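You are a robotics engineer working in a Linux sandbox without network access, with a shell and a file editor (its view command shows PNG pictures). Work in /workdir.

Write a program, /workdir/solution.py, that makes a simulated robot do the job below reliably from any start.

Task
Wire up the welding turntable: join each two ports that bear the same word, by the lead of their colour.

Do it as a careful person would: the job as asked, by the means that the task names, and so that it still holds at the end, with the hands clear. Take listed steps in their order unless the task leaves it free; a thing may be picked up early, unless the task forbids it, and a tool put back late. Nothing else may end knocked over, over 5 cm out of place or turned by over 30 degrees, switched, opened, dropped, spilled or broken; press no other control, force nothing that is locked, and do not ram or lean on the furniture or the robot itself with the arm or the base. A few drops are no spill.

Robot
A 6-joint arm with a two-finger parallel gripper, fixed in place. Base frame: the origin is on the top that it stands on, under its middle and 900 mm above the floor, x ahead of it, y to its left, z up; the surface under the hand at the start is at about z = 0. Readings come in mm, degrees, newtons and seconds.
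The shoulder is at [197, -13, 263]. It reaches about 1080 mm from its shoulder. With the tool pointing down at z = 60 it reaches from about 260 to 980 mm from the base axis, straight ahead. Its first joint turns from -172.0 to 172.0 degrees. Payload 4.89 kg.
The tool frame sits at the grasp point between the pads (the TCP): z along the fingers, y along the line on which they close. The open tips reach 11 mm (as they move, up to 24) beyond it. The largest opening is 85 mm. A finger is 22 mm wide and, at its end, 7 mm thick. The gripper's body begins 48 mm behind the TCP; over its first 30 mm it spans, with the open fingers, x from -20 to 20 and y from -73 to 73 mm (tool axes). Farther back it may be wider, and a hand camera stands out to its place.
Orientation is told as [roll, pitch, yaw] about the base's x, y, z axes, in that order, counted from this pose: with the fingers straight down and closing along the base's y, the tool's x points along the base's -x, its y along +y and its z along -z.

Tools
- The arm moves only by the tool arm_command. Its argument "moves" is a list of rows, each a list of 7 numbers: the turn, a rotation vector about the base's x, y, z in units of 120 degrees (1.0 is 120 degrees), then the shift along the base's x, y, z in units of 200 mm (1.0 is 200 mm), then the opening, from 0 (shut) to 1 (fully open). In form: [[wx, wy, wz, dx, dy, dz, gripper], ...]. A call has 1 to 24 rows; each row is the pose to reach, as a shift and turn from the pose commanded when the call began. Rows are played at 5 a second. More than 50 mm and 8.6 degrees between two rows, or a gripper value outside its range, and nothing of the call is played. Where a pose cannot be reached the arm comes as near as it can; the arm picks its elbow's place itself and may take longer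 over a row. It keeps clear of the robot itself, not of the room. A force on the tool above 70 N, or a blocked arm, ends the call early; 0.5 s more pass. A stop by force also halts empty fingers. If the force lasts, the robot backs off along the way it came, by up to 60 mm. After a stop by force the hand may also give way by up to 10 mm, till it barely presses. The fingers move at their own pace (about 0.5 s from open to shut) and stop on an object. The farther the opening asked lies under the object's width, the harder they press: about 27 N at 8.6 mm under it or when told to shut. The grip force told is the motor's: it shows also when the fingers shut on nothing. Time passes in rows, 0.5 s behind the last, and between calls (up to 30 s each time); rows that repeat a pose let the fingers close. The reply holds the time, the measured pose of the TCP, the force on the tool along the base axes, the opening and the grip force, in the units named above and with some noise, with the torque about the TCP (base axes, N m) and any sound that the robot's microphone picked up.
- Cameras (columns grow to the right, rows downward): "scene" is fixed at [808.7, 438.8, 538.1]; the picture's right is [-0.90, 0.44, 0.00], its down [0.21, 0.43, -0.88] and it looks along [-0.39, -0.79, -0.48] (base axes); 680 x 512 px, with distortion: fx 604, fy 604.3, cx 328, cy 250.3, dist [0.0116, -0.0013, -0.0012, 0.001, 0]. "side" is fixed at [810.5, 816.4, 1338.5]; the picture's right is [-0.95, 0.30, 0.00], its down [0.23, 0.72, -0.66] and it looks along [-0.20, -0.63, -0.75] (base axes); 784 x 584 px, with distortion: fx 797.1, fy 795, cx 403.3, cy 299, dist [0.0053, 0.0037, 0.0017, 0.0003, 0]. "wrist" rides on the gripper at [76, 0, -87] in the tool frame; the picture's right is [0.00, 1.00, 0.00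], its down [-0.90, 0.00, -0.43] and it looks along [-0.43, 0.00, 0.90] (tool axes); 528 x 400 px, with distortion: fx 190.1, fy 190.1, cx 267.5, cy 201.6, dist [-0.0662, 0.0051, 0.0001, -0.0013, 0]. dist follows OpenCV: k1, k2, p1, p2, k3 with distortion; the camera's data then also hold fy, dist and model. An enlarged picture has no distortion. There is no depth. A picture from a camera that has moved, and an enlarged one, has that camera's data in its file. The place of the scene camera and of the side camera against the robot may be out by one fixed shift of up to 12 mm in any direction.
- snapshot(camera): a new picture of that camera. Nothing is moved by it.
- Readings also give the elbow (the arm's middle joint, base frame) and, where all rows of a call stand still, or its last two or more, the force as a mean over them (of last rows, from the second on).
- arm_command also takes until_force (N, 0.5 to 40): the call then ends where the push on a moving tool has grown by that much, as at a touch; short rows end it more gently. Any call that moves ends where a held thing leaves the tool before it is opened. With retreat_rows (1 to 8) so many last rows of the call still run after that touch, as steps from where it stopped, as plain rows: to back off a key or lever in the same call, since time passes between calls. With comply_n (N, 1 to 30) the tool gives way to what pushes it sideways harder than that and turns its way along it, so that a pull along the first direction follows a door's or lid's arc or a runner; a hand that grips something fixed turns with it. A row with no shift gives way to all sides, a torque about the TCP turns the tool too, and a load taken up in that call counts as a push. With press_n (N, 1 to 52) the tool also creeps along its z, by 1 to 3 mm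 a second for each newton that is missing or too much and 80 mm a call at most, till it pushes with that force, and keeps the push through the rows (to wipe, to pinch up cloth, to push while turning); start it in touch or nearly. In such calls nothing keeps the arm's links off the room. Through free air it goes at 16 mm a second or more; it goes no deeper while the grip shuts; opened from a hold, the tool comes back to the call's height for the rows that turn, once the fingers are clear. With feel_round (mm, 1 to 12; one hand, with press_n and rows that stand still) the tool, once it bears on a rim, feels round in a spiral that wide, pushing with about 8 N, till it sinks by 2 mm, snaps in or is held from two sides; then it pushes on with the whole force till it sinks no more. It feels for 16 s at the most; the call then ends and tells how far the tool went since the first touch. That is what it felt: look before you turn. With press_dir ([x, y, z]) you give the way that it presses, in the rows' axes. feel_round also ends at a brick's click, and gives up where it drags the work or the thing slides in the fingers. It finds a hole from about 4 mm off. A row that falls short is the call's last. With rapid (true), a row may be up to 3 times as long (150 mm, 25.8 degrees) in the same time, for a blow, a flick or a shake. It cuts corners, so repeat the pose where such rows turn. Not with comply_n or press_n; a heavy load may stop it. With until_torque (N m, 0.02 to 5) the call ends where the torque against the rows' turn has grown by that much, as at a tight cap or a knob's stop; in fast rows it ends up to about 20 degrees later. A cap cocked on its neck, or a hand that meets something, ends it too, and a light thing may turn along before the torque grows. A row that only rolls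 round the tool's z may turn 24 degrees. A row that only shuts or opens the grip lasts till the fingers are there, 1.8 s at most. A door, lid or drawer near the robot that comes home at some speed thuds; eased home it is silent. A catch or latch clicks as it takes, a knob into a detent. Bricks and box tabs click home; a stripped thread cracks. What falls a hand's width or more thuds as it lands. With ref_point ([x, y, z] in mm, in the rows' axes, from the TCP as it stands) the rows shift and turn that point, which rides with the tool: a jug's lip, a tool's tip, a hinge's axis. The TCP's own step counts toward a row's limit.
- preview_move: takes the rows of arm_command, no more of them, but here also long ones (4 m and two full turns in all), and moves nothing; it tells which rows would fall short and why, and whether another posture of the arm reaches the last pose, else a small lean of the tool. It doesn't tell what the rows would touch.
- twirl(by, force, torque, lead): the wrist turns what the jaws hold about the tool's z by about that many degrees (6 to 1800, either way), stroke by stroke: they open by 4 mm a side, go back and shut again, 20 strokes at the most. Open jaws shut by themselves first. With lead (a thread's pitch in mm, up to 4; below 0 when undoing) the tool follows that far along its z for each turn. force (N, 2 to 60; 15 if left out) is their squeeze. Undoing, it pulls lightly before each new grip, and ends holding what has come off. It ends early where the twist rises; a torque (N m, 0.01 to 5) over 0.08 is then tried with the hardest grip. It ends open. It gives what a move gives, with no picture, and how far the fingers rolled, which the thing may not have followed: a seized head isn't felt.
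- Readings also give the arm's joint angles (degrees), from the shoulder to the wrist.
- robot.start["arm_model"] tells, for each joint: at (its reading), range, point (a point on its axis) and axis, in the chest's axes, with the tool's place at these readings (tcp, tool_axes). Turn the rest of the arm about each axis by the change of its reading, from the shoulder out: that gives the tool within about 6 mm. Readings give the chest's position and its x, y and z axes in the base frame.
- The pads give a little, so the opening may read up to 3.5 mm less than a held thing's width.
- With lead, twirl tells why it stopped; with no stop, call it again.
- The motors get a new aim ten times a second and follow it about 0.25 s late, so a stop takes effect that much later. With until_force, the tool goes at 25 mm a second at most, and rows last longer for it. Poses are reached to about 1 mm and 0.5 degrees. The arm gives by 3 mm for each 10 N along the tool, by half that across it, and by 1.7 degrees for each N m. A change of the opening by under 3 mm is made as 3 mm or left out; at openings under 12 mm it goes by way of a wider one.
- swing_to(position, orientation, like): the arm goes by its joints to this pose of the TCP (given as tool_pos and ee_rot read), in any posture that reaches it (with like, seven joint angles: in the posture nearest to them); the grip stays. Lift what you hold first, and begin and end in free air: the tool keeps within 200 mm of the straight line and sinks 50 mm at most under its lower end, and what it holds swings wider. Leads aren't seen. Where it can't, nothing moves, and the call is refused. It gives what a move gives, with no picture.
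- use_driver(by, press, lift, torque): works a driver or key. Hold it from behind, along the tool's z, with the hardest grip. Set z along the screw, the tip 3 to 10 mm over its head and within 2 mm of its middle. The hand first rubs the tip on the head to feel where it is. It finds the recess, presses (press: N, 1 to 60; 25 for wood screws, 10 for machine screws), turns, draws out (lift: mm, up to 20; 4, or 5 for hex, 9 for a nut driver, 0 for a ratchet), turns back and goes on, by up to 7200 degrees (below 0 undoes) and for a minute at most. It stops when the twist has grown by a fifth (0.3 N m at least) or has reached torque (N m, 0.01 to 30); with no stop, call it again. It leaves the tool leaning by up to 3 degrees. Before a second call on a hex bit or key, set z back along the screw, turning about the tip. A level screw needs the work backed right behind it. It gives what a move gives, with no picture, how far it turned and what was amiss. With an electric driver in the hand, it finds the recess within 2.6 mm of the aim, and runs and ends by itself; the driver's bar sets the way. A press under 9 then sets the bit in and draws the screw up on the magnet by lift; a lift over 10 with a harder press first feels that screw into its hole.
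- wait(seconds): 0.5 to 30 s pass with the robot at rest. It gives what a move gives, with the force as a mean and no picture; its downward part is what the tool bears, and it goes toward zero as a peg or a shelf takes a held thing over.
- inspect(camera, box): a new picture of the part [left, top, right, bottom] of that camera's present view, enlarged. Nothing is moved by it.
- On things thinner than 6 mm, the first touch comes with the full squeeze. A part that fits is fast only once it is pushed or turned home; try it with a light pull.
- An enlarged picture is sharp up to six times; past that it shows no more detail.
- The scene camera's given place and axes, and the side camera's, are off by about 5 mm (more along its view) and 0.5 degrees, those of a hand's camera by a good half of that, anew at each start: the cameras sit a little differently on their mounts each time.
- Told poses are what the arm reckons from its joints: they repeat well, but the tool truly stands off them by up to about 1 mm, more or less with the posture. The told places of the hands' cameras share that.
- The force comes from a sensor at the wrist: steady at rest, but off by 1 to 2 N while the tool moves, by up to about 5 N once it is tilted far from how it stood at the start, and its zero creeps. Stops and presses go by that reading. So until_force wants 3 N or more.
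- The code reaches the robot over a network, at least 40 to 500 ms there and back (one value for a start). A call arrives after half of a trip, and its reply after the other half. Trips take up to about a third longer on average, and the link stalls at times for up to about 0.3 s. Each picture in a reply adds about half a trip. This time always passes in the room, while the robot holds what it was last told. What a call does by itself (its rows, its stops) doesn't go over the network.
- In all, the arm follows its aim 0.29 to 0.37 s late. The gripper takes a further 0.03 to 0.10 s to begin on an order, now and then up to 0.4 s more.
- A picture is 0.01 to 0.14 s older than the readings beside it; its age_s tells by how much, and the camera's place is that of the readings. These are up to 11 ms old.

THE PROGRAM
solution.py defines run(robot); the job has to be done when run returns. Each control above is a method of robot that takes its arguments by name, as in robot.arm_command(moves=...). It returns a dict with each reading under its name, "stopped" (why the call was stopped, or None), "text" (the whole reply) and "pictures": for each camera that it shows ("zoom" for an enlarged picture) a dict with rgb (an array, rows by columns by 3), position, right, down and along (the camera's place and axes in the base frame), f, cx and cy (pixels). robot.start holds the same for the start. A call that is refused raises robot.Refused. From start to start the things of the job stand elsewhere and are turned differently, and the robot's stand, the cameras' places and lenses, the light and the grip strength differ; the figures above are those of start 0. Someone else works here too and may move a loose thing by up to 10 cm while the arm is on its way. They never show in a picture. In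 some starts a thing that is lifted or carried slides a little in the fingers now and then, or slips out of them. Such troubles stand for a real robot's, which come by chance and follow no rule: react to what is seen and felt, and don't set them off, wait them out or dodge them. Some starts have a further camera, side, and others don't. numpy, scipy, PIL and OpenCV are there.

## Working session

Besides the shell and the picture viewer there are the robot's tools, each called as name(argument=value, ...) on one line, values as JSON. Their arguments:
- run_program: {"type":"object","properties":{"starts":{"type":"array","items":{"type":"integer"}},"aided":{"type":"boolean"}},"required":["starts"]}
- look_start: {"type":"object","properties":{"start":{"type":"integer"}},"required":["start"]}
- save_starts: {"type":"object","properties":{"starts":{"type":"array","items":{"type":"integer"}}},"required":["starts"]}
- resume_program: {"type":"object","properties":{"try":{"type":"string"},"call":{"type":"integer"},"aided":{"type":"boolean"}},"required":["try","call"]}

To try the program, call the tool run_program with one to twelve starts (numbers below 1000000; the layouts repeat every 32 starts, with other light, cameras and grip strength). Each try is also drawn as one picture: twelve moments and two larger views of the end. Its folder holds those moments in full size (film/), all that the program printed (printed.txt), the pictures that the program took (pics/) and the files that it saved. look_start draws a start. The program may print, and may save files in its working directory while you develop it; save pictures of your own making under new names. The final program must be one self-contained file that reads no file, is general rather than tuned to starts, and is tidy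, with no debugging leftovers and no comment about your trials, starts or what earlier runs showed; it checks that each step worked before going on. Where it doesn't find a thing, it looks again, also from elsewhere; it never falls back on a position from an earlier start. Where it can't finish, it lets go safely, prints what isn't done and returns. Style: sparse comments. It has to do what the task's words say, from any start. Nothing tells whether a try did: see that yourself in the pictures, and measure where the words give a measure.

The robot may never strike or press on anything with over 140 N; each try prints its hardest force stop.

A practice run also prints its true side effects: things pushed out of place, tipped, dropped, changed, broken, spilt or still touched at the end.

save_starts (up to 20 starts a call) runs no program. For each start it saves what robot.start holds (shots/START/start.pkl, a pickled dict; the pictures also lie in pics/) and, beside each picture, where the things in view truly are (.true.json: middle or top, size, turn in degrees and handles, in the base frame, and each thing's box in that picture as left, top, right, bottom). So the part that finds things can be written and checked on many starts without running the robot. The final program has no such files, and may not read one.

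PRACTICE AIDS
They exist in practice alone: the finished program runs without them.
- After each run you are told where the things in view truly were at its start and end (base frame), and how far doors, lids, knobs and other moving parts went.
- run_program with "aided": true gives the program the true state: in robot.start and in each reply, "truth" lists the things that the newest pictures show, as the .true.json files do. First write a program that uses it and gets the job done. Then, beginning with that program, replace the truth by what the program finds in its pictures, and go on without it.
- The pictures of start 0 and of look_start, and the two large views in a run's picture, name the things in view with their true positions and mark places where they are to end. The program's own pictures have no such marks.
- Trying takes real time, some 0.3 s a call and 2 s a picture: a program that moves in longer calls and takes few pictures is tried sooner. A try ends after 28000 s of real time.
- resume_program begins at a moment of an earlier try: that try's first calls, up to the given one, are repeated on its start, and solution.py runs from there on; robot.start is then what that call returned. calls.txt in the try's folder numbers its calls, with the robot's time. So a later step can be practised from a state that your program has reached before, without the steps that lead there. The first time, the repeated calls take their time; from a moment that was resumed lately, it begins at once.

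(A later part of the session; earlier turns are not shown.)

View /workdir/pics/t0.jpg

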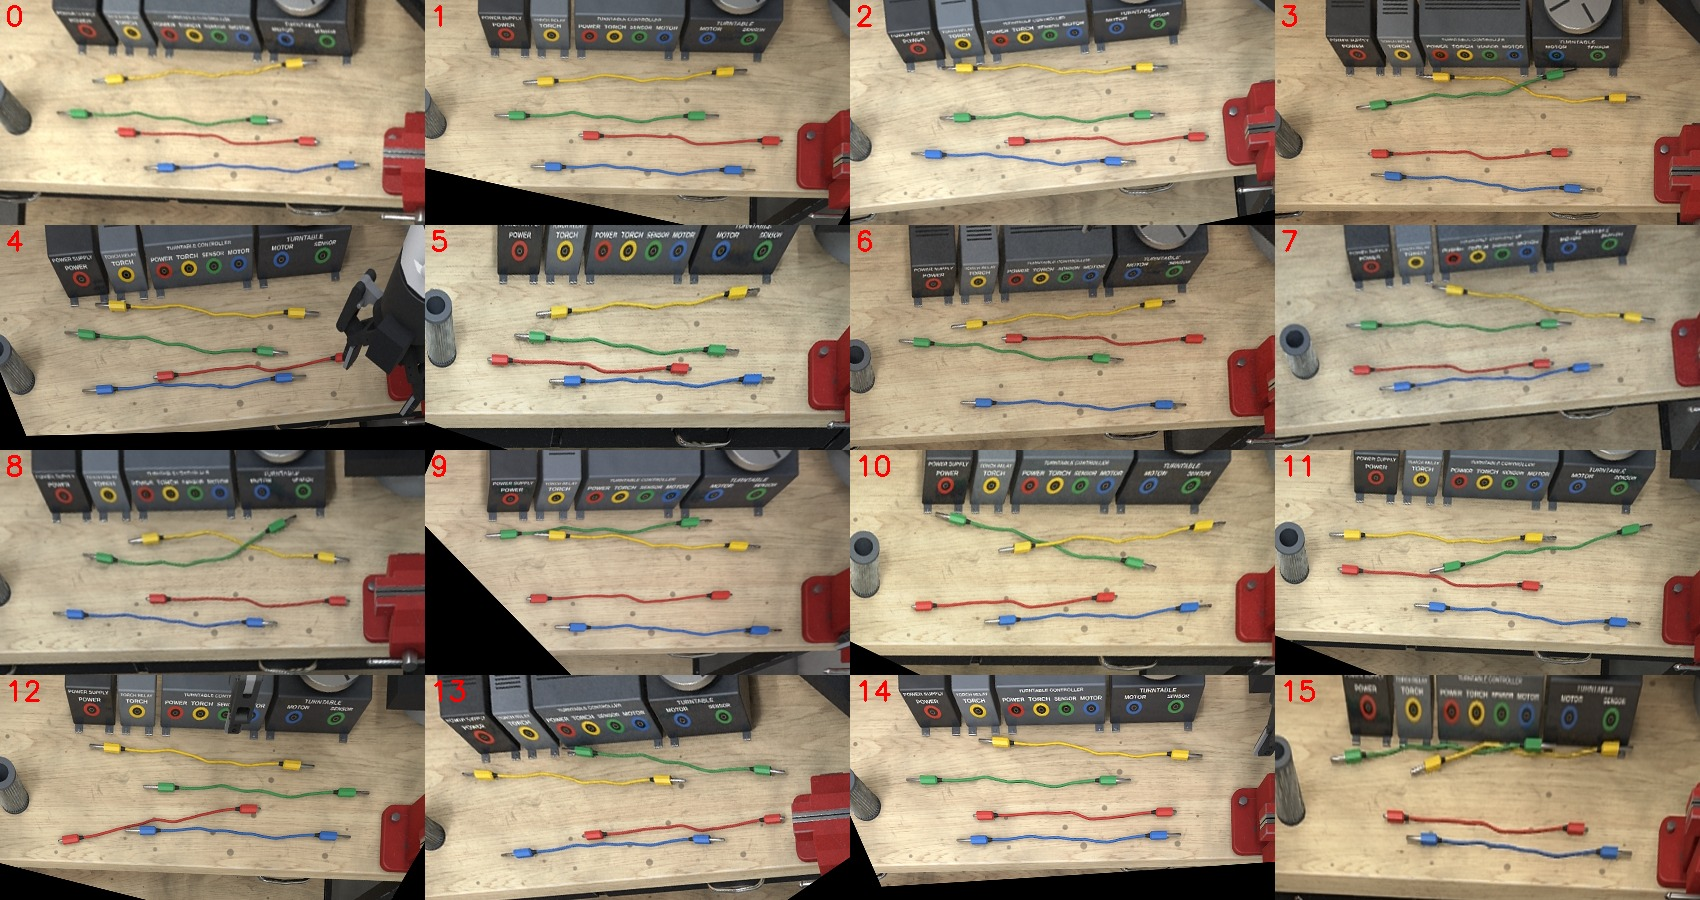

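View /workdir/pics/t1.jpg

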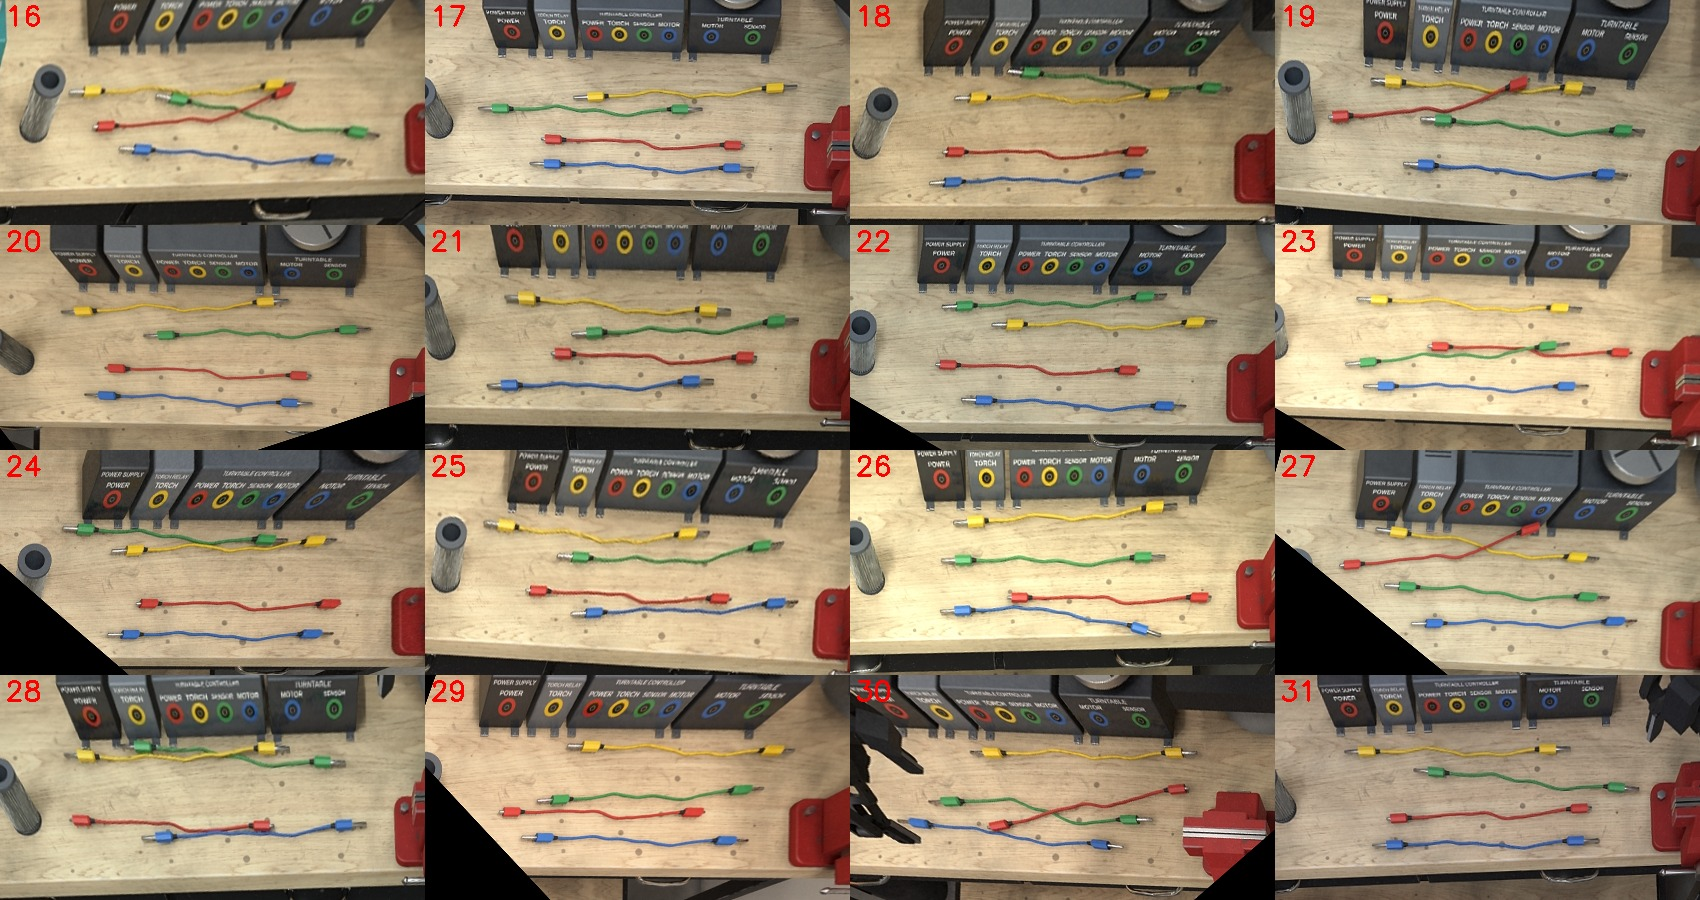

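```bash
cd /workdir; cat > base.py <<'E'
import numpy as np, cv2, pickle
from scipy.spatial.transform import Rotation as Rot
R0=np.diag([-1.,1,-1])
def proj(c,P):
    d=np.asarray(P,float)-c['position']
    x=d@c['right'];y=d@c['down'];z=d@c['along']
    x=x/z;y=y/z
    k1,k2,p1,p2,k3=c.get('dist',np.zeros(5))
    r2=x*x+y*y;g=1+k1*r2+k2*r2*r2
    xd=x*g+2*p1*x*y+p2*(r2+2*x*x);yd=y*g+p1*(r2+2*y*y)+2*p2*x*y
    return np.stack([c['f']*xd+c['cx'],c.get('fy',c['f'])*yd+c['cy']],-1)
def rot(r): return Rot.from_euler('xyz',r['ee_rot'],degrees=True).as_matrix()@R0
def down(cam_az,tilt=0):
    return Rot.from_euler('z',cam_az-180,degrees=True).as_matrix()@R0@Rot.from_euler('y',-tilt,degrees=True).as_matrix()
class Arm:
    def __init__(s,robot):
        s.r=robot;s.last=robot.start;s.g=robot.start['gripper_width']/85.2;s.g=min(1,s.g);s.log=[]
    def move(s,p,R=None,g=None,step=40,hold=1,**kw):
        p0=np.array(s.last['tool_pos']);Ra=rot(s.last)
        if g is not None:s.g=g
        w=Rot.from_matrix(R@Ra.T).as_rotvec(degrees=True) if R is not None else np.zeros(3)
        d=np.array(p)-p0
        n=int(max(1,np.ceil(np.linalg.norm(d)/step),np.ceil(np.linalg.norm(w)/8)))
        rows=[[*(w*k/n/120),*(d*k/n/200),s.g] for k in range(1,n+1)]
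        rows+=[rows[-1]]*hold
        s.last=s.r.arm_command(moves=rows[:24],**kw)
        if n>24 and not s.last['stopped']: return s.move(p,R,g,step,hold,**kw)
        print('move',np.round(p,1),'->',s.last['tool_pos'],s.last['ee_rot'],s.last['ft_force'],s.last['gripper_width'],s.last['stopped'],list(s.last['pictures']))
        return s.last
    def snap(s,cam):
        r=s.r.snapshot(camera=cam);s.log.append((cam,None,r,s.last['tool_pos'],s.last['ee_rot']));return r['pictures'][cam]
    def zoom(s,cam,box):
        r=s.r.inspect(camera=cam,box=[int(b) for b in box]);s.log.append((cam,box,r,s.last['tool_pos'],s.last['ee_rot']));return r['pictures']['zoom']
E
cat base.py > solution.py; cat >> solution.py <<'E'
def run(robot):
    a=Arm(robot)
    z=a.zoom('scene',[270,245,390,320])
    print(a.log[-1][2]['text'],{k:v for k,v in z.items() if k!='rgb'},z['rgb'].shape, list(a.log[-1][2]))
    a.zoom('scene',[410,380,550,470])
    a.zoom('scene',[420,0,560,110])
    a.move([300,-250,300],down(150))
    print(a.last['text'])
    a.move([500,-200,250],down(45))
    w=a.snap('wrist')
    print(a.log[-1][2]['text'])
    a.move([500,-230,130],down(45,20))
    w=a.snap('wrist')
    z=a.zoom('wrist',[200,200,300,300])
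    print(a.log[-1][2]['text'],{k:v for k,v in z.items() if k!='rgb'},z['rgb'].shape)
    print({k:v for k,v in w.items() if k!='rgb'})
    a.move([473,-99,80],down(136-180),g=0.5)
    print(a.last['text'])
    w=a.snap('wrist')
    a.snap('scene')
    q=proj(w,[473,-99,7])
    a.zoom('wrist',[q[0]-66,q[1]-50,q[0]+66,q[1]+50])
    pickle.dump(a.log,open('log.pkl','wb'))
E
```

```text
(no output)
```

run_program(starts=[0])

```text
start 0: the program ran to its end; ended at 14 s after 13 calls; force stops 0; side effects: none; picture: runs/003_start0/film.png
truly, at the start (base frame, mm): red lead middle [565.0, -138.0, 3.0]; red plug middle [690.0, -265.0, 7.0], turned -135.0 degrees; red plug middle [439.0, -11.0, 7.0], turned -135.0 degrees; yellow lead middle [495.0, -250.0, 3.0]; yellow plug middle [645.0, -365.0, 7.0], turned -127.0 degrees; yellow plug middle [345.0, -135.0, 7.0], turned -127.0 degrees; blue lead middle [547.0, -41.0, 3.0]; blue plug middle [688.0, -167.0, 7.0], turned -132.0 degrees; blue plug middle [405.0, 84.0, 7.0], turned -132.0 degrees; green lead middle [608.0, -231.0, 3.0]; green plug middle [743.0, -364.0, 7.0], turned -134.0 degrees; green plug middle [473.0, -99.0, 7.0], turned -134.0 degrees; hammer middle [198.0, -368.0, 16.0], turned -45.0 degrees
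truly, at the end (base frame, mm): red lead middle [565.0, -138.0, 3.0]; red plug middle [690.0, -265.0, 7.0], turned -135.0 degrees; red plug middle [439.0, -11.0, 7.0], turned -135.0 degrees; yellow lead middle [495.0, -250.0, 3.0]; yellow plug middle [645.0, -365.0, 7.0], turned -127.0 degrees; yellow plug middle [345.0, -135.0, 7.0], turned -127.0 degrees; blue lead middle [547.0, -41.0, 3.0]; blue plug middle [688.0, -167.0, 7.0], turned -132.0 degrees; blue plug middle [405.0, 84.0, 7.0], turned -132.0 degrees; green lead middle [608.0, -231.0, 3.0]; green plug middle [743.0, -364.0, 7.0], turned -134.0 degrees; green plug middle [473.0, -99.0, 7.0], turned -134.0 degrees; right workbench drawer middle [372.0, -82.0, -122.0], slid to 0.0 (shut 0.0, open 415.0); vice jaw middle [333.0, 220.0, 70.0], slid to 0.0 (shut 0.0, open 80.0); hammer middle [198.0, -368.0, 16.0], turned -45.0 degrees; vice screw bar middle [385.0, 272.0, 46.0], turned to -0.0 degrees (shut 0.0, open 200.0)
truly, parts that move: right workbench drawer slides from 0 (shut) to 415 (open) mm: 0 at the start, 0 to 0 on the way, 0 at the end; vice jaw slides from 0 (shut) to 80 (open) mm: 0 at the start, 0 to 0 on the way, 0 at the end; vice screw bar turns from 0 (shut) to 200 (open) degrees: -0 at the start, -0 to -0 on the way, -0 at the end
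5.67 times; it has an f, cx and cy of its own {'position': array([808.7, 438.8, 538.1]), 'right': array([-0.896,  0.444,  0.   ]), 'down': array([ 0.2132,  0.4302, -0.8772]), 'along': array([-0.3895, -0.786 , -0.4801]), 'f': 3423.1, 'cx': 328.7, 'cy': 74.1, 'age_s': 0.081} (513, 680, 3) ['stopped', 'text', '5.67 times; it has an f, cx and cy of its own', 'pictures']
move [ 300 -250  300] -> [299.9, -249.3, 299.6] [-0.2, 0.0, -30.0] [-0.3, -0.3, 0.2] 85.2 None []
time_s: 3.0
tool_pos: [299.9, -249.3, 299.6]
ee_rot: [-0.2, 0.0, -30.0]
ft_force: [-0.3, -0.3, 0.2]
torque: [0.03, -0.04, 0.01]
gripper_width: 85.2
gripper_force: 0.0
joint angles: [-68.8, -21.4, 0.0, 128.8, 107.5, 90.2, -38.8]
elbow: [10.0, 147.0, 658.8]
joints allow a turn about the tool's z of: [210.0, -130.0]
chest position: [0.1, 0.0, 262.9]
chest axes: [[1.0, 0.0, 0.0], [0.0, 1.0, 0.0], [0.0, 0.0, 1.0]]
move [ 500 -200  250] -> [499.6, -200.5, 250.6] [0.1, -0.2, -135.1] [-0.7, -0.2, 0.2] 85.2 None []
taken
move [ 500 -230  130] -> [499.8, -230.2, 129.4] [-0.1, -19.7, -134.8] [-0.3, 0.4, 0.6] 85.2 None []
3.89 times; it has an f, cx and cy of its own {'position': array([ 571.1, -159.2,  185.1]), 'right': array([ 0.7094, -0.7048, -0.0019]), 'down': array([-0.4962, -0.5011,  0.709 ]), 'along': array([-0.5007, -0.502 , -0.7052]), 'f': 739.7, 'cx': 333.8, 'cy': 6.3, 'age_s': 0.021} (399, 528, 3)
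{'position': array([ 571.1, -159.2,  185.1]), 'right': array([ 0.7094, -0.7048, -0.0022]), 'down': array([-0.496 , -0.5012,  0.7091]), 'along': array([-0.5009, -0.502 , -0.7051]), 'f': 190.1, 'cx': 267.5, 'cy': 201.6, 'fy': 190.1, 'dist': array([-0.0662,  0.0051,  0.0001, -0.0013,  0.    ]), 'model': 'radial', 'age_s': 0.044}
move [473 -99  80] -> [477.4, -123.0, 88.9] [2.0, -2.9, 151.8] [-0.2, -0.4, 0.1] 42.4 None []
time_s: 12.6
tool_pos: [477.4, -123.0, 88.9]
ee_rot: [2.0, -2.9, 151.8]
ft_force: [-0.2, -0.4, 0.1]
torque: [0.08, -0.03, 0.01]
gripper_width: 42.4
gripper_force: 0.1
joint angles: [-33.1, 17.0, 0.0, 131.5, 145.8, 92.2, 175.2]
elbow: [168.1, -62.1, 669.8]
out of reach, approached as far as the arm can: row 11 (row 11: joint 6 at its end (1 is at the shoulder); short by 14.0 mm and 9.0 degrees)
joints allow a turn about the tool's z of: [0.0, -350.0]
chest position: [0.1, 0.0, 262.9]
chest axes: [[1.0, 0.0, 0.0], [0.0, 1.0, 0.0], [0.0, 0.0, 1.0]]
```

```bash
cd /workdir; ls runs/003_start0 runs/003_start0/pics; cat runs/003_start0/calls.txt | cut -c1-150; cat > mont.py <<'E'
import sys,cv2,numpy as np
def mont(files,out,cols=3,w=560,h=424):
    ims=[]
    for f in files:
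        im=cv2.imread(f) if isinstance(f,str) else f
        s=min(w/im.shape[1],h/im.shape[0])
        im=cv2.resize(im,None,fx=s,fy=s,interpolation=cv2.INTER_AREA if s<1 else cv2.INTER_CUBIC)
        c=np.zeros((h,w,3),np.uint8);c[:min(h,im.shape[0]),:min(w,im.shape[1])]=im[:h,:w]
        if isinstance(f,str): cv2.putText(c,f.split('/')[-1][:-4],(4,14),0,0.5,(255,0,255),1)
        ims.append(c)
    while len(ims)%cols: ims.append(np.zeros((h,w,3),np.uint8))
    cv2.imwrite(out,np.vstack([np.hstack(ims[i:i+cols]) for i in range(0,len(ims),cols)]),[1,93])
if __name__=='__main__':
    mont(sys.argv[3:],'pics/m.jpg',int(sys.argv[1]),int(sys.argv[2]),int(int(sys.argv[2])*0.757))
E
python3 mont.py 3 600 $(ls runs/003_start0/pics/*.png | grep -v /000)
```

```text
runs/003_start0:
calls.txt
film
film.png
log.pkl
pics
printed.txt
solution.py

runs/003_start0/pics:
000_scene.json
000_scene.png
000_side.json
000_side.png
000_wrist.json
000_wrist.png
001_zoom.json
001_zoom.png
002_zoom.json
002_zoom.png
003_zoom.json
003_zoom.png
007_wrist.json
007_wrist.png
009_wrist.json
009_wrist.png
010_zoom.json
010_zoom.png
013_wrist.json
013_wrist.png
014_scene.json
014_scene.png
015_zoom.json
015_zoom.png
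1 0.2 s inspect
2 0.5 s inspect
3 0.8 s inspect
4 3.0 s arm_command
5 6.8 s arm_command
6 7.0 s snapshot
7 8.9 s arm_command
8 9.2 s snapshot
9 9.5 s inspect
10 12.6 s arm_command
11 12.8 s snapshot
12 13.1 s snapshot
13 13.4 s inspect
```

View /workdir/pics/m.jpg

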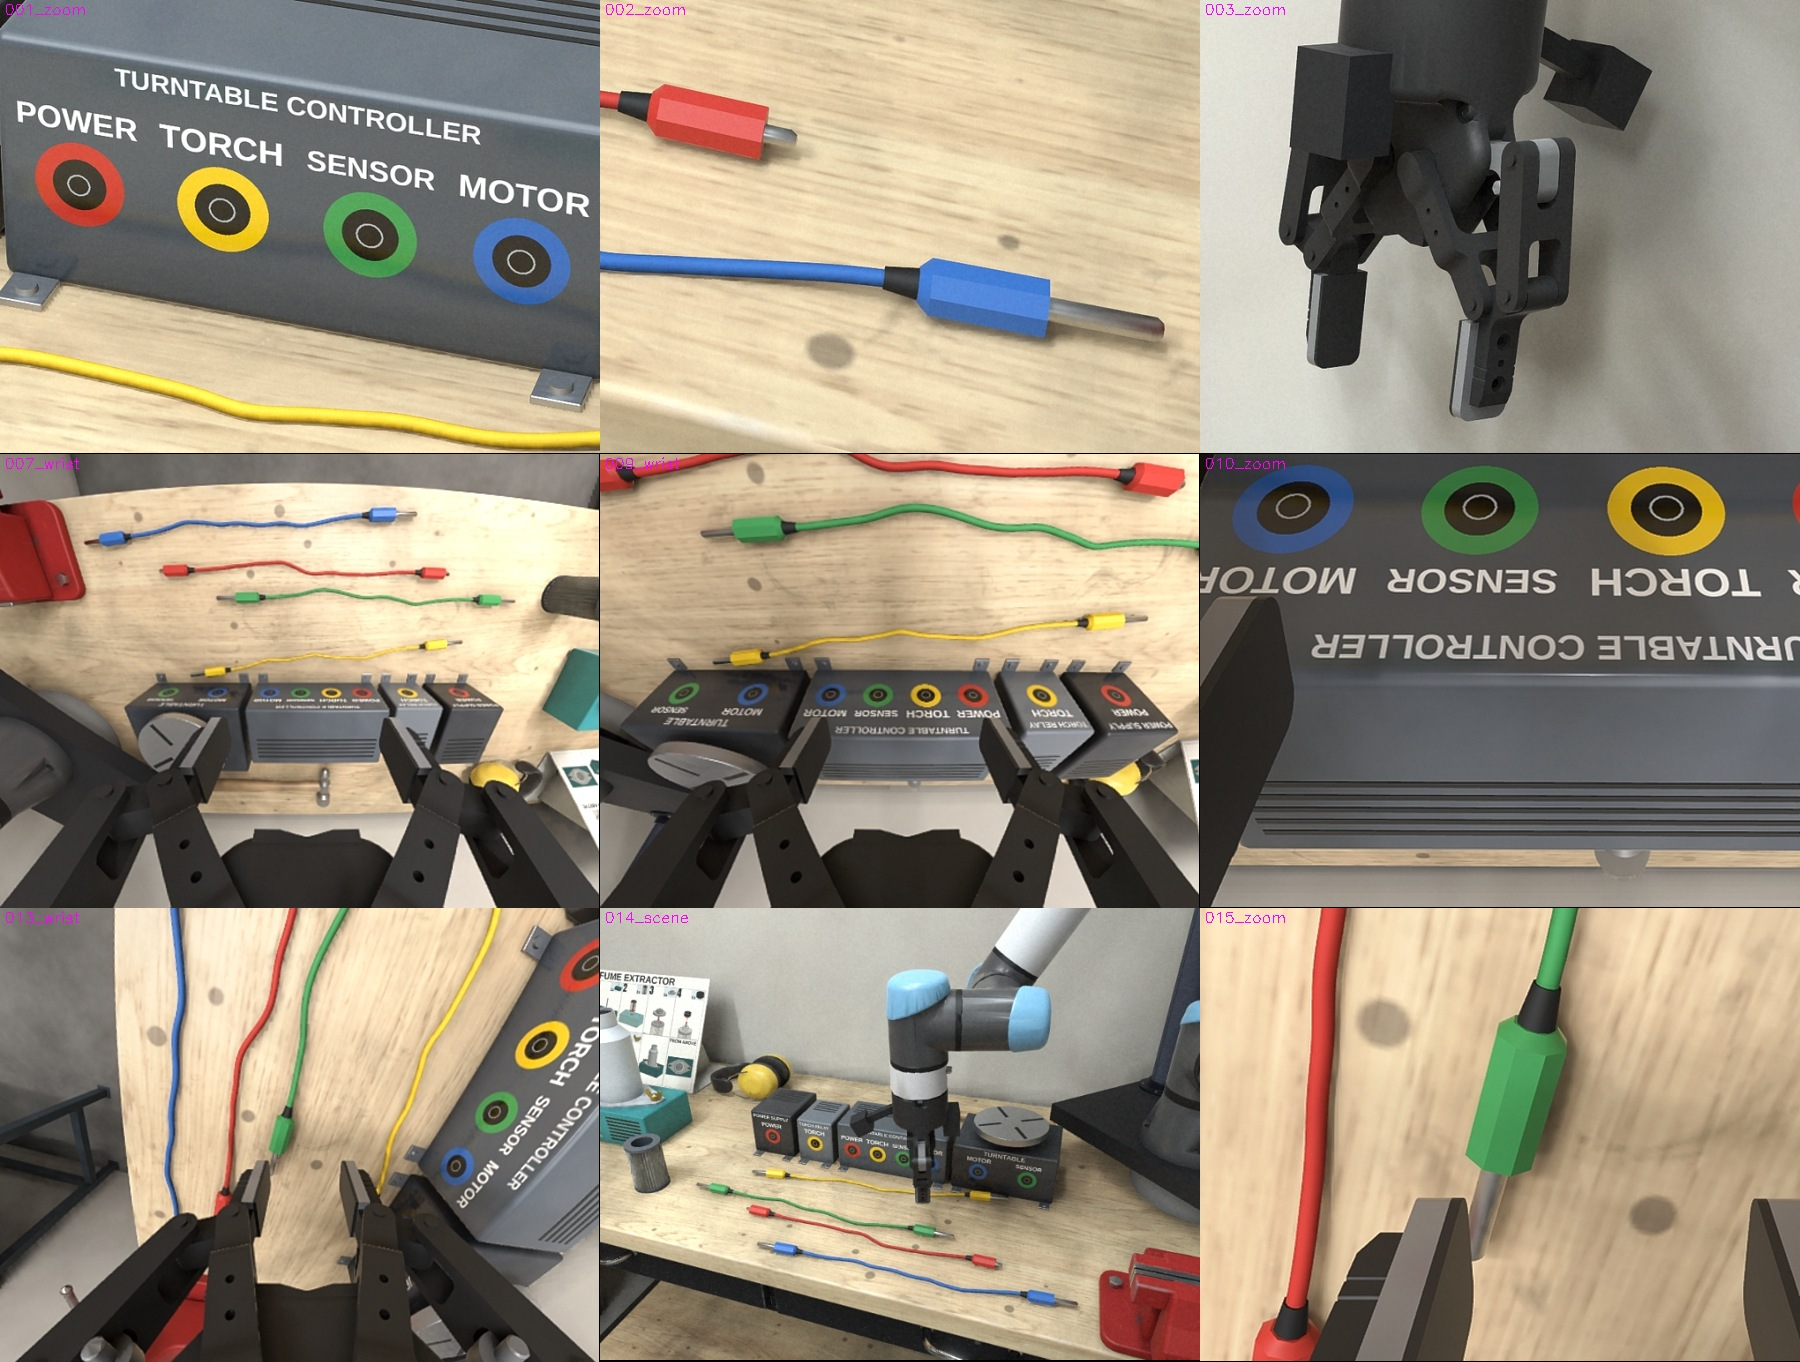

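```bash
cd /workdir; cat base.py > solution.py; cat >> solution.py <<'E'
def run(robot):
    a=Arm(robot)
    sc=robot.start['pictures']['scene']
    def look(p,half=75):
        q=proj(sc,p);return a.zoom('scene',[q[0]-half*4/3,q[1]-half,q[0]+half*4/3,q[1]+half])
    P=np.array([540,-130,150.])
    az=np.degrees(np.arctan2(*(sc['position']-P)[1::-1]))
    a.move([400,-250,280],down(130))
    a.move(P,down(az));look(P+[0,0,60],90)
    a.move(P,down(az),g=0.3,hold=4);look(P+[0,0,60],90)
    a.move(P,down(az),g=0.0,hold=4);look(P+[0,0,60],90)
    a.move(P,down(az+90),g=0.3,hold=4);look(P+[0,0,60],90)
    a.move(P,down(az+90),g=1,hold=4)
    for p,azz,t in [([500,-230,130],45,20),([470,-200,110],45,40),([550,-280,130],80,30),([420,-150,130],10,30),([480,-210,200],45,0),([470,-200,120],120,20)]:
        a.move(p,down(azz,t),hold=3);a.snap('wrist')
        print(a.last['joint angles'])
        a.zoom('wrist',[132,100,396,300])
    pickle.dump(a.log,open('log.pkl','wb'))
E
```

```text
(no output)
```

run_program(starts=[0])

```text
start 0: the program ran to its end; ended at 38 s after 28 calls; force stops 0; side effects: none; picture: runs/004_start0/film.png
truly, at the start (base frame, mm): red lead middle [565.0, -138.0, 3.0]; red plug middle [690.0, -265.0, 7.0], turned -135.0 degrees; red plug middle [439.0, -11.0, 7.0], turned -135.0 degrees; yellow lead middle [495.0, -250.0, 3.0]; yellow plug middle [645.0, -365.0, 7.0], turned -127.0 degrees; yellow plug middle [345.0, -135.0, 7.0], turned -127.0 degrees; blue lead middle [547.0, -41.0, 3.0]; blue plug middle [688.0, -167.0, 7.0], turned -132.0 degrees; blue plug middle [405.0, 84.0, 7.0], turned -132.0 degrees; green lead middle [608.0, -231.0, 3.0]; green plug middle [743.0, -364.0, 7.0], turned -134.0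 degrees; green plug middle [473.0, -99.0, 7.0], turned -134.0 degrees; hammer middle [198.0, -368.0, 16.0], turned -45.0 degrees
truly, at the end (base frame, mm): red lead middle [565.0, -138.0, 3.0]; red plug middle [690.0, -265.0, 7.0], turned -135.0 degrees; red plug middle [439.0, -11.0, 7.0], turned -135.0 degrees; yellow lead middle [495.0, -250.0, 3.0]; yellow plug middle [645.0, -365.0, 7.0], turned -127.0 degrees; yellow plug middle [345.0, -135.0, 7.0], turned -127.0 degrees; blue lead middle [547.0, -41.0, 3.0]; blue plug middle [688.0, -167.0, 7.0], turned -132.0 degrees; blue plug middle [405.0, 84.0, 7.0], turned -132.0 degrees; green lead middle [608.0, -231.0, 3.0]; green plug middle [743.0, -364.0, 7.0], turned -134.0 degrees; green plug middle [473.0, -99.0, 7.0], turned -134.0 degrees; right workbench drawer middle [372.0, -82.0, -122.0], slid to 0.0 (shut 0.0, open 415.0); hammer middle [198.0, -368.0, 16.0], turned -45.0 degrees; fresh filter middle [837.0, -436.0, 43.0], turned 135.0 degrees; vice jaw middle [333.0, 220.0, 70.0], slid to 0.0 (shut 0.0, open 80.0)
truly, parts that move: right workbench drawer slides from 0 (shut) to 415 (open) mm: 0 at the start, 0 to 0 on the way, 0 at the end; vice jaw slides from 0 (shut) to 80 (open) mm: 0 at the start, 0 to 0 on the way, 0 at the end; vice screw bar turns from 0 (shut) to 200 (open) degrees: -0 at the start, -0 to -0 on the way, -0 at the end
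move [ 400 -250  280] -> [399.9, -249.4, 279.6] [-0.1, 0.0, -49.9] [0.0, 0.2, 0.3] 85.2 None []
move [ 540. -130.  150.] -> [539.9, -130.2, 149.9] [0.0, -0.2, -115.1] [-0.2, -0.4, 0.1] 85.2 None []
move [ 540. -130.  150.] -> [539.6, -130.2, 151.0] [0.0, 0.0, -115.5] [-0.5, -0.3, 0.2] 26.0 None []
move [ 540. -130.  150.] -> [540.5, -130.8, 149.9] [0.0, 0.0, -115.5] [-0.8, -0.3, 0.3] 0.0 None []
move [ 540. -130.  150.] -> [540.2, -129.3, 149.6] [0.1, 0.0, -25.3] [0.0, -0.1, 0.0] 26.0 None []
move [ 540. -130.  150.] -> [539.8, -130.2, 150.1] [0.1, 0.0, -25.3] [-0.2, 0.6, -0.5] 85.2 None []
move [ 500 -230  130] -> [499.6, -229.7, 129.7] [0.1, -19.9, -134.7] [-0.8, 0.2, 0.1] 85.2 None []
[-33.7, 20.9, 0.0, 118.1, 135.1, 109.5, 101.6]
move [ 470 -200  110] -> [469.9, -200.4, 110.0] [-0.1, -39.9, -135.3] [-0.3, -0.5, 0.4] 85.2 None []
[-24.6, 26.3, 0.0, 118.3, 128.1, 126.9, 116.2]
move [ 550 -280  130] -> [550.6, -279.9, 130.3] [0.1, -30.1, -100.0] [-0.5, 0.7, 0.0] 85.2 None []
[-31.9, 27.5, 0.0, 117.6, 157.4, 117.7, 65.0]
move [ 420 -150  130] -> [420.2, -150.3, 130.0] [-0.2, -30.0, -169.7] [-0.2, -0.2, 0.9] 85.2 None []
[-30.8, 16.8, 0.0, 120.9, 114.1, 109.1, 143.1]
move [ 480 -210  200] -> [479.7, -209.8, 199.7] [0.1, 0.1, -134.9] [-0.8, 0.2, 0.4] 85.2 None []
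[-43.2, 5.7, 0.0, 122.8, 128.6, 89.9, 91.7]
move [ 470 -200  120] -> [470.0, -200.1, 120.5] [-0.4, -19.9, -60.3] [0.3, 0.4, -0.3] 85.2 None []
[-39.0, 15.2, 0.0, 140.4, 174.1, 97.4, 20.1]
```

```bash
cd /workdir; cat > /tmp/g.py <<'E'
import sys;sys.path.insert(0,'.')
from base import *
from mont import mont
L=pickle.load(open('runs/004_start0/log.pkl','rb'))
ims=[]
for i in range(4):
    cam,box,r,p,e=L[i];c=r['pictures']['zoom'];R=rot({'ee_rot':e})
    a,b=np.meshgrid(np.arange(-100,100,1/2.25),np.arange(-190,40,1/2.25))
    ax=R[:,1] if i<3 else R[:,0]
    P=np.array(p)+a[...,None]*ax+b[...,None]*R[:,2]
    q=proj(c,P).astype(np.float32)
    im=cv2.remap(c['rgb'][:,:,::-1].copy(),q[...,0],q[...,1],cv2.INTER_CUBIC)
    im=(255*(im/255.)**0.6).astype(np.uint8)
    for k in range(-100,100,20):
        x=int((k+100)*2.25);cv2.line(im,(x,0),(x,999),(0,255,0),1);cv2.putText(im,str(k),(x,10),0,.35,(0,0,255))
    for k in range(-180,40,20):
        x=int((k+190)*2.25);cv2.line(im,(0,x),(999,x),(0,255,0),1);cv2.putText(im,str(k),(0,x),0,.35,(0,0,255))
    ims.append(im)
cv2.imwrite('pics/m.jpg',np.hstack(ims))
E
python3 /tmp/g.py
```

```text
(no output)
```

View /workdir/pics/m.jpg

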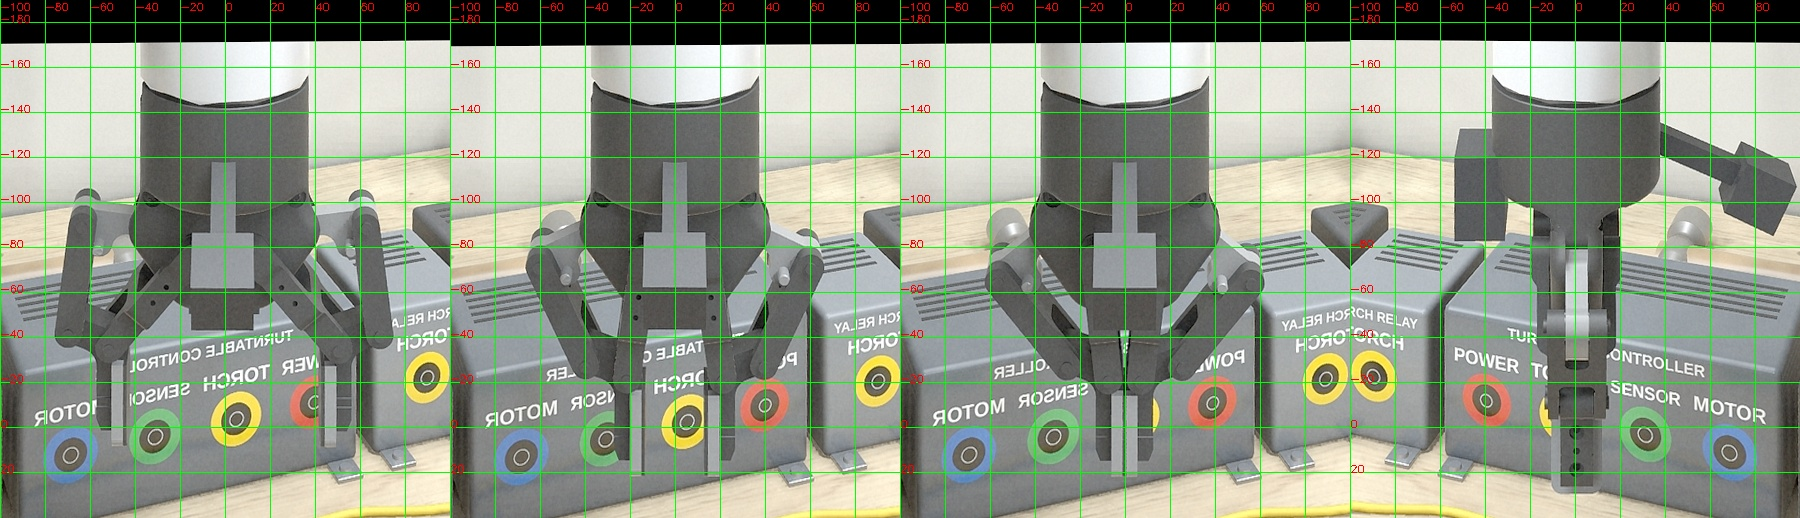

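```bash
cd /workdir; cat > /tmp/p.py <<'E'
import sys;sys.path.insert(0,'.')
from base import *
from scipy.optimize import least_squares
from scipy.ndimage import map_coordinates
L=pickle.load(open('runs/004_start0/log.pkl','rb'))
def ray(c,q):
    q=np.asarray(q,float).reshape(-1,2)
    K=np.array([[c['f'],0,c['cx']],[0,c.get('fy',c['f']),c['cy']],[0,0,1]])
    n=cv2.undistortPointsIter(q[:,None],K,np.array(c.get('dist',np.zeros(5))),None,None,(3,50,1e-9))[:,0]
    d=n[:,:1]*c['right']+n[:,1:]*c['down']+c['along']
    return d/np.linalg.norm(d,axis=1)[:,None]
def rings(c):
    hsv=cv2.cvtColor(c['rgb'],cv2.COLOR_RGB2HSV).astype(int);h,s,v=hsv[...,0],hsv[...,1],hsv[...,2]
    out=[]
    for n,m in dict(r=((h<8)|(h>170))&(s>120),y=(h>18)&(h<35)&(s>140),g=(h>45)&(h<85)&(s>80),b=(h>98)&(h<120)&(s>100)).items():
        m=(m&(v>60)).astype(np.uint8)
        cs,hi=cv2.findContours(m,cv2.RETR_CCOMP,cv2.CHAIN_APPROX_NONE)
        for k,ct in enumerate(cs):
            if hi[0][k][3]>=0 and len(ct)>20:
                e=cv2.fitEllipse(ct);eo=cv2.fitEllipse(cs[hi[0][k][3]])
                if np.hypot(*np.subtract(e[0],eo[0]))<2.5: out.append((n,np.array(e[0]),e[1],eo[1]))
    return out
obs=[]
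for cam,box,r,p,e in L[4:]:
    c=r['pictures']['zoom' if box else cam]
    R=rot({'ee_rot':e})
    print(np.round(R.T@(c['position']-p),2),np.round(R.T@c['along'],4),np.round(R.T@c['right'],4),c['f'],c['cx'],c['cy'],c['rgb'].shape)
    for n,q,a,b in rings(c):
        d=ray(c,q)[0];P=c['position']+d*(40-c['position'][2])/d[2]
        u=P@[-.7071,.7071,0]
        obs.append((c,n,q,P,u,box is not None,a,b))
keys={}
for o in obs:
    for k in keys:
        if k[0]==o[1] and abs(k[1]-o[4])<40: keys[k].append(o);break
    else: keys[(o[1],o[4])]=[o]
ks=sorted(keys,key=lambda k:k[1]);print([(k[0],round(k[1]),len(keys[k])) for k in ks])
def cc(c,x):
    A=np.array([c['right'],c['down'],c['along']]).T
    B=A@Rot.from_rotvec(x[3:6],degrees=True).as_matrix()
    return dict(c,position=c['position']+A@x[:3],right=B[:,0],down=B[:,1],along=B[:,2])
def res(x):
    o=[x[:3]/3*.3,x[3:6]/.3*.3]
    for i,k in enumerate(ks):
        for c,n,q,P,u,z,a,b in keys[k]:
            o.append((proj(cc(c,x),x[6+3*i:9+3*i])-q)*(0.5 if z else 1))
    return np.concatenate(o)
x0=np.concatenate([np.zeros(6)]+[keys[k][0][3] for k in ks])
s=least_squares(res,x0,loss='soft_l1',f_scale=.4)
print(s.x[:6].round(2),np.std(s.fun));P=s.x[6:].reshape(-1,3)
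for p in P: print(p.round(1),round(p@[-.7071,.7071,0],1),round(p@[.7071,.7071,0],1))
c=cc(L[6][2]['pictures']['wrist'],s.x)
u=np.array([-.7071,.7071,0]);v=np.array([.7071,.7071,0]);m=P.mean(0);m[2]=0
a,b=np.meshgrid(np.arange(-280,280,1/3),np.arange(110,-20,-1/3))
q=proj(c,m+a[...,None]*u+b[...,None]*[0,0,1]).astype(np.float32)
im=cv2.remap(c['rgb'][:,:,::-1].copy(),q[...,0],q[...,1],cv2.INTER_CUBIC)
for k in range(-280,280,20):
    x=(k+280)*3;cv2.line(im,(x,0),(x,8),(0,255,0),1);cv2.putText(im,str(k),(x,18),0,.35,(0,0,255))
for k in range(0,110,10):
    x=(110-k)*3;cv2.line(im,(0,x),(1999,x),(0,255,0),1) if k in(0,70,80,90) else 0;cv2.putText(im,str(k),(0,x),0,.35,(0,0,255))
c=cc(L[7][2]['pictures']['zoom'],s.x)
a,b=np.meshgrid(np.arange(-84,84,1/10),np.arange(20,-20,-1/10))
q=proj(c,P[3]+a[...,None]*u+b[...,None]*[0,0,1]).astype(np.float32)
im2=cv2.remap(c['rgb'][:,:,::-1].copy(),q[...,0],q[...,1],cv2.INTER_CUBIC)
for k in range(-80,80,1): x=(k+84)*10;cv2.line(im2,(x,195),(x,200+(8 if k%5==0 else 0)),(255,0,255),1)
cv2.imwrite('pics/m.jpg',np.vstack([im,im2]))
E
python3 /tmp/p.py
```

```text
[ 75.92   0.33 -86.72] [-0.4294 -0.0015  0.9032] [7.0e-04 1.0e+00 1.9e-03] 190.1 267.5 201.6 (400, 528, 3)
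[ 75.95   0.33 -86.63] [-0.4294 -0.0015  0.9032] [7.e-04 1.e+00 2.e-03] 359.3 270.4 202.9 (399, 528, 3)
[ 75.99   0.24 -86.61] [-4.296e-01 -5.000e-04  9.030e-01] [0.0012 1.     0.001 ] 190.1 267.5 201.6 (400, 528, 3)
[ 76.04   0.31 -86.65] [-4.295e-01 -4.000e-04  9.030e-01] [1.1e-03 1.0e+00 9.0e-04] 359.3 270.4 202.9 (399, 528, 3)
[ 76.15  -0.23 -86.56] [-4.288e-01  3.000e-04  9.033e-01] [1.1000e-03 1.0001e+00 3.0000e-04] 190.1 267.5 201.6 (400, 528, 3)
[ 76.15  -0.23 -86.56] [-4.288e-01  2.000e-04  9.034e-01] [1.1e-03 1.0e+00 3.0e-04] 359.3 270.4 202.9 (399, 528, 3)
[ 76.27   0.32 -86.19] [-4.313e-01 -5.000e-04  9.022e-01] [5.000e-04 9.999e-01 8.000e-04] 190.1 267.5 201.6 (400, 528, 3)
[ 76.27   0.32 -86.19] [-4.313e-01 -4.000e-04  9.022e-01] [6.e-04 1.e+00 6.e-04] 359.3 270.4 202.9 (399, 528, 3)
[ 7.588e+01  7.000e-02 -8.677e+01] [-0.4305 -0.0023  0.9026] [-6.0e-04  1.0e+00  2.1e-03] 190.1 267.5 201.6 (400, 528, 3)
[ 7.588e+01  7.000e-02 -8.667e+01] [-0.4306 -0.0024  0.9025] [-6.0e-04  1.0e+00  2.2e-03] 359.3 270.4 202.9 (399, 528, 3)
[ 75.92  -0.63 -86.61] [-0.4288  0.0015  0.9034] [ 0.0011  1.     -0.0011] 190.1 267.5 201.6 (400, 528, 3)
[ 75.92  -0.63 -86.61] [-0.4288  0.0015  0.9034] [ 1.0000e-03  1.0001e+00 -1.1000e-03] 359.3 270.4 202.9 (399, 528, 3)
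[('r', -748, 4), ('y', -660, 6), ('r', -587, 8), ('y', -538, 9), ('g', -490, 10), ('b', -442, 10), ('b', -360, 7), ('g', -279, 4)]
[-0.94 -0.13  2.17 -0.13  0.14 -0.12] 0.1788595203832103
[ 617.9 -438.    39.1] -746.6 127.2
[ 556.3 -375.2   39.7] -658.6 128.1
[ 504.6 -324.2   39.7] -586.0 127.6
[ 470.8 -290.1   39.7] -538.0 127.7
[ 436.7 -256.2   39.6] -490.0 127.6
[ 403.1 -222.2   40. ] -442.1 127.9
[ 344.5 -164.7   39.6] -360.1 127.2
[ 288.5 -107.9   39.6] -280.2 127.7
```

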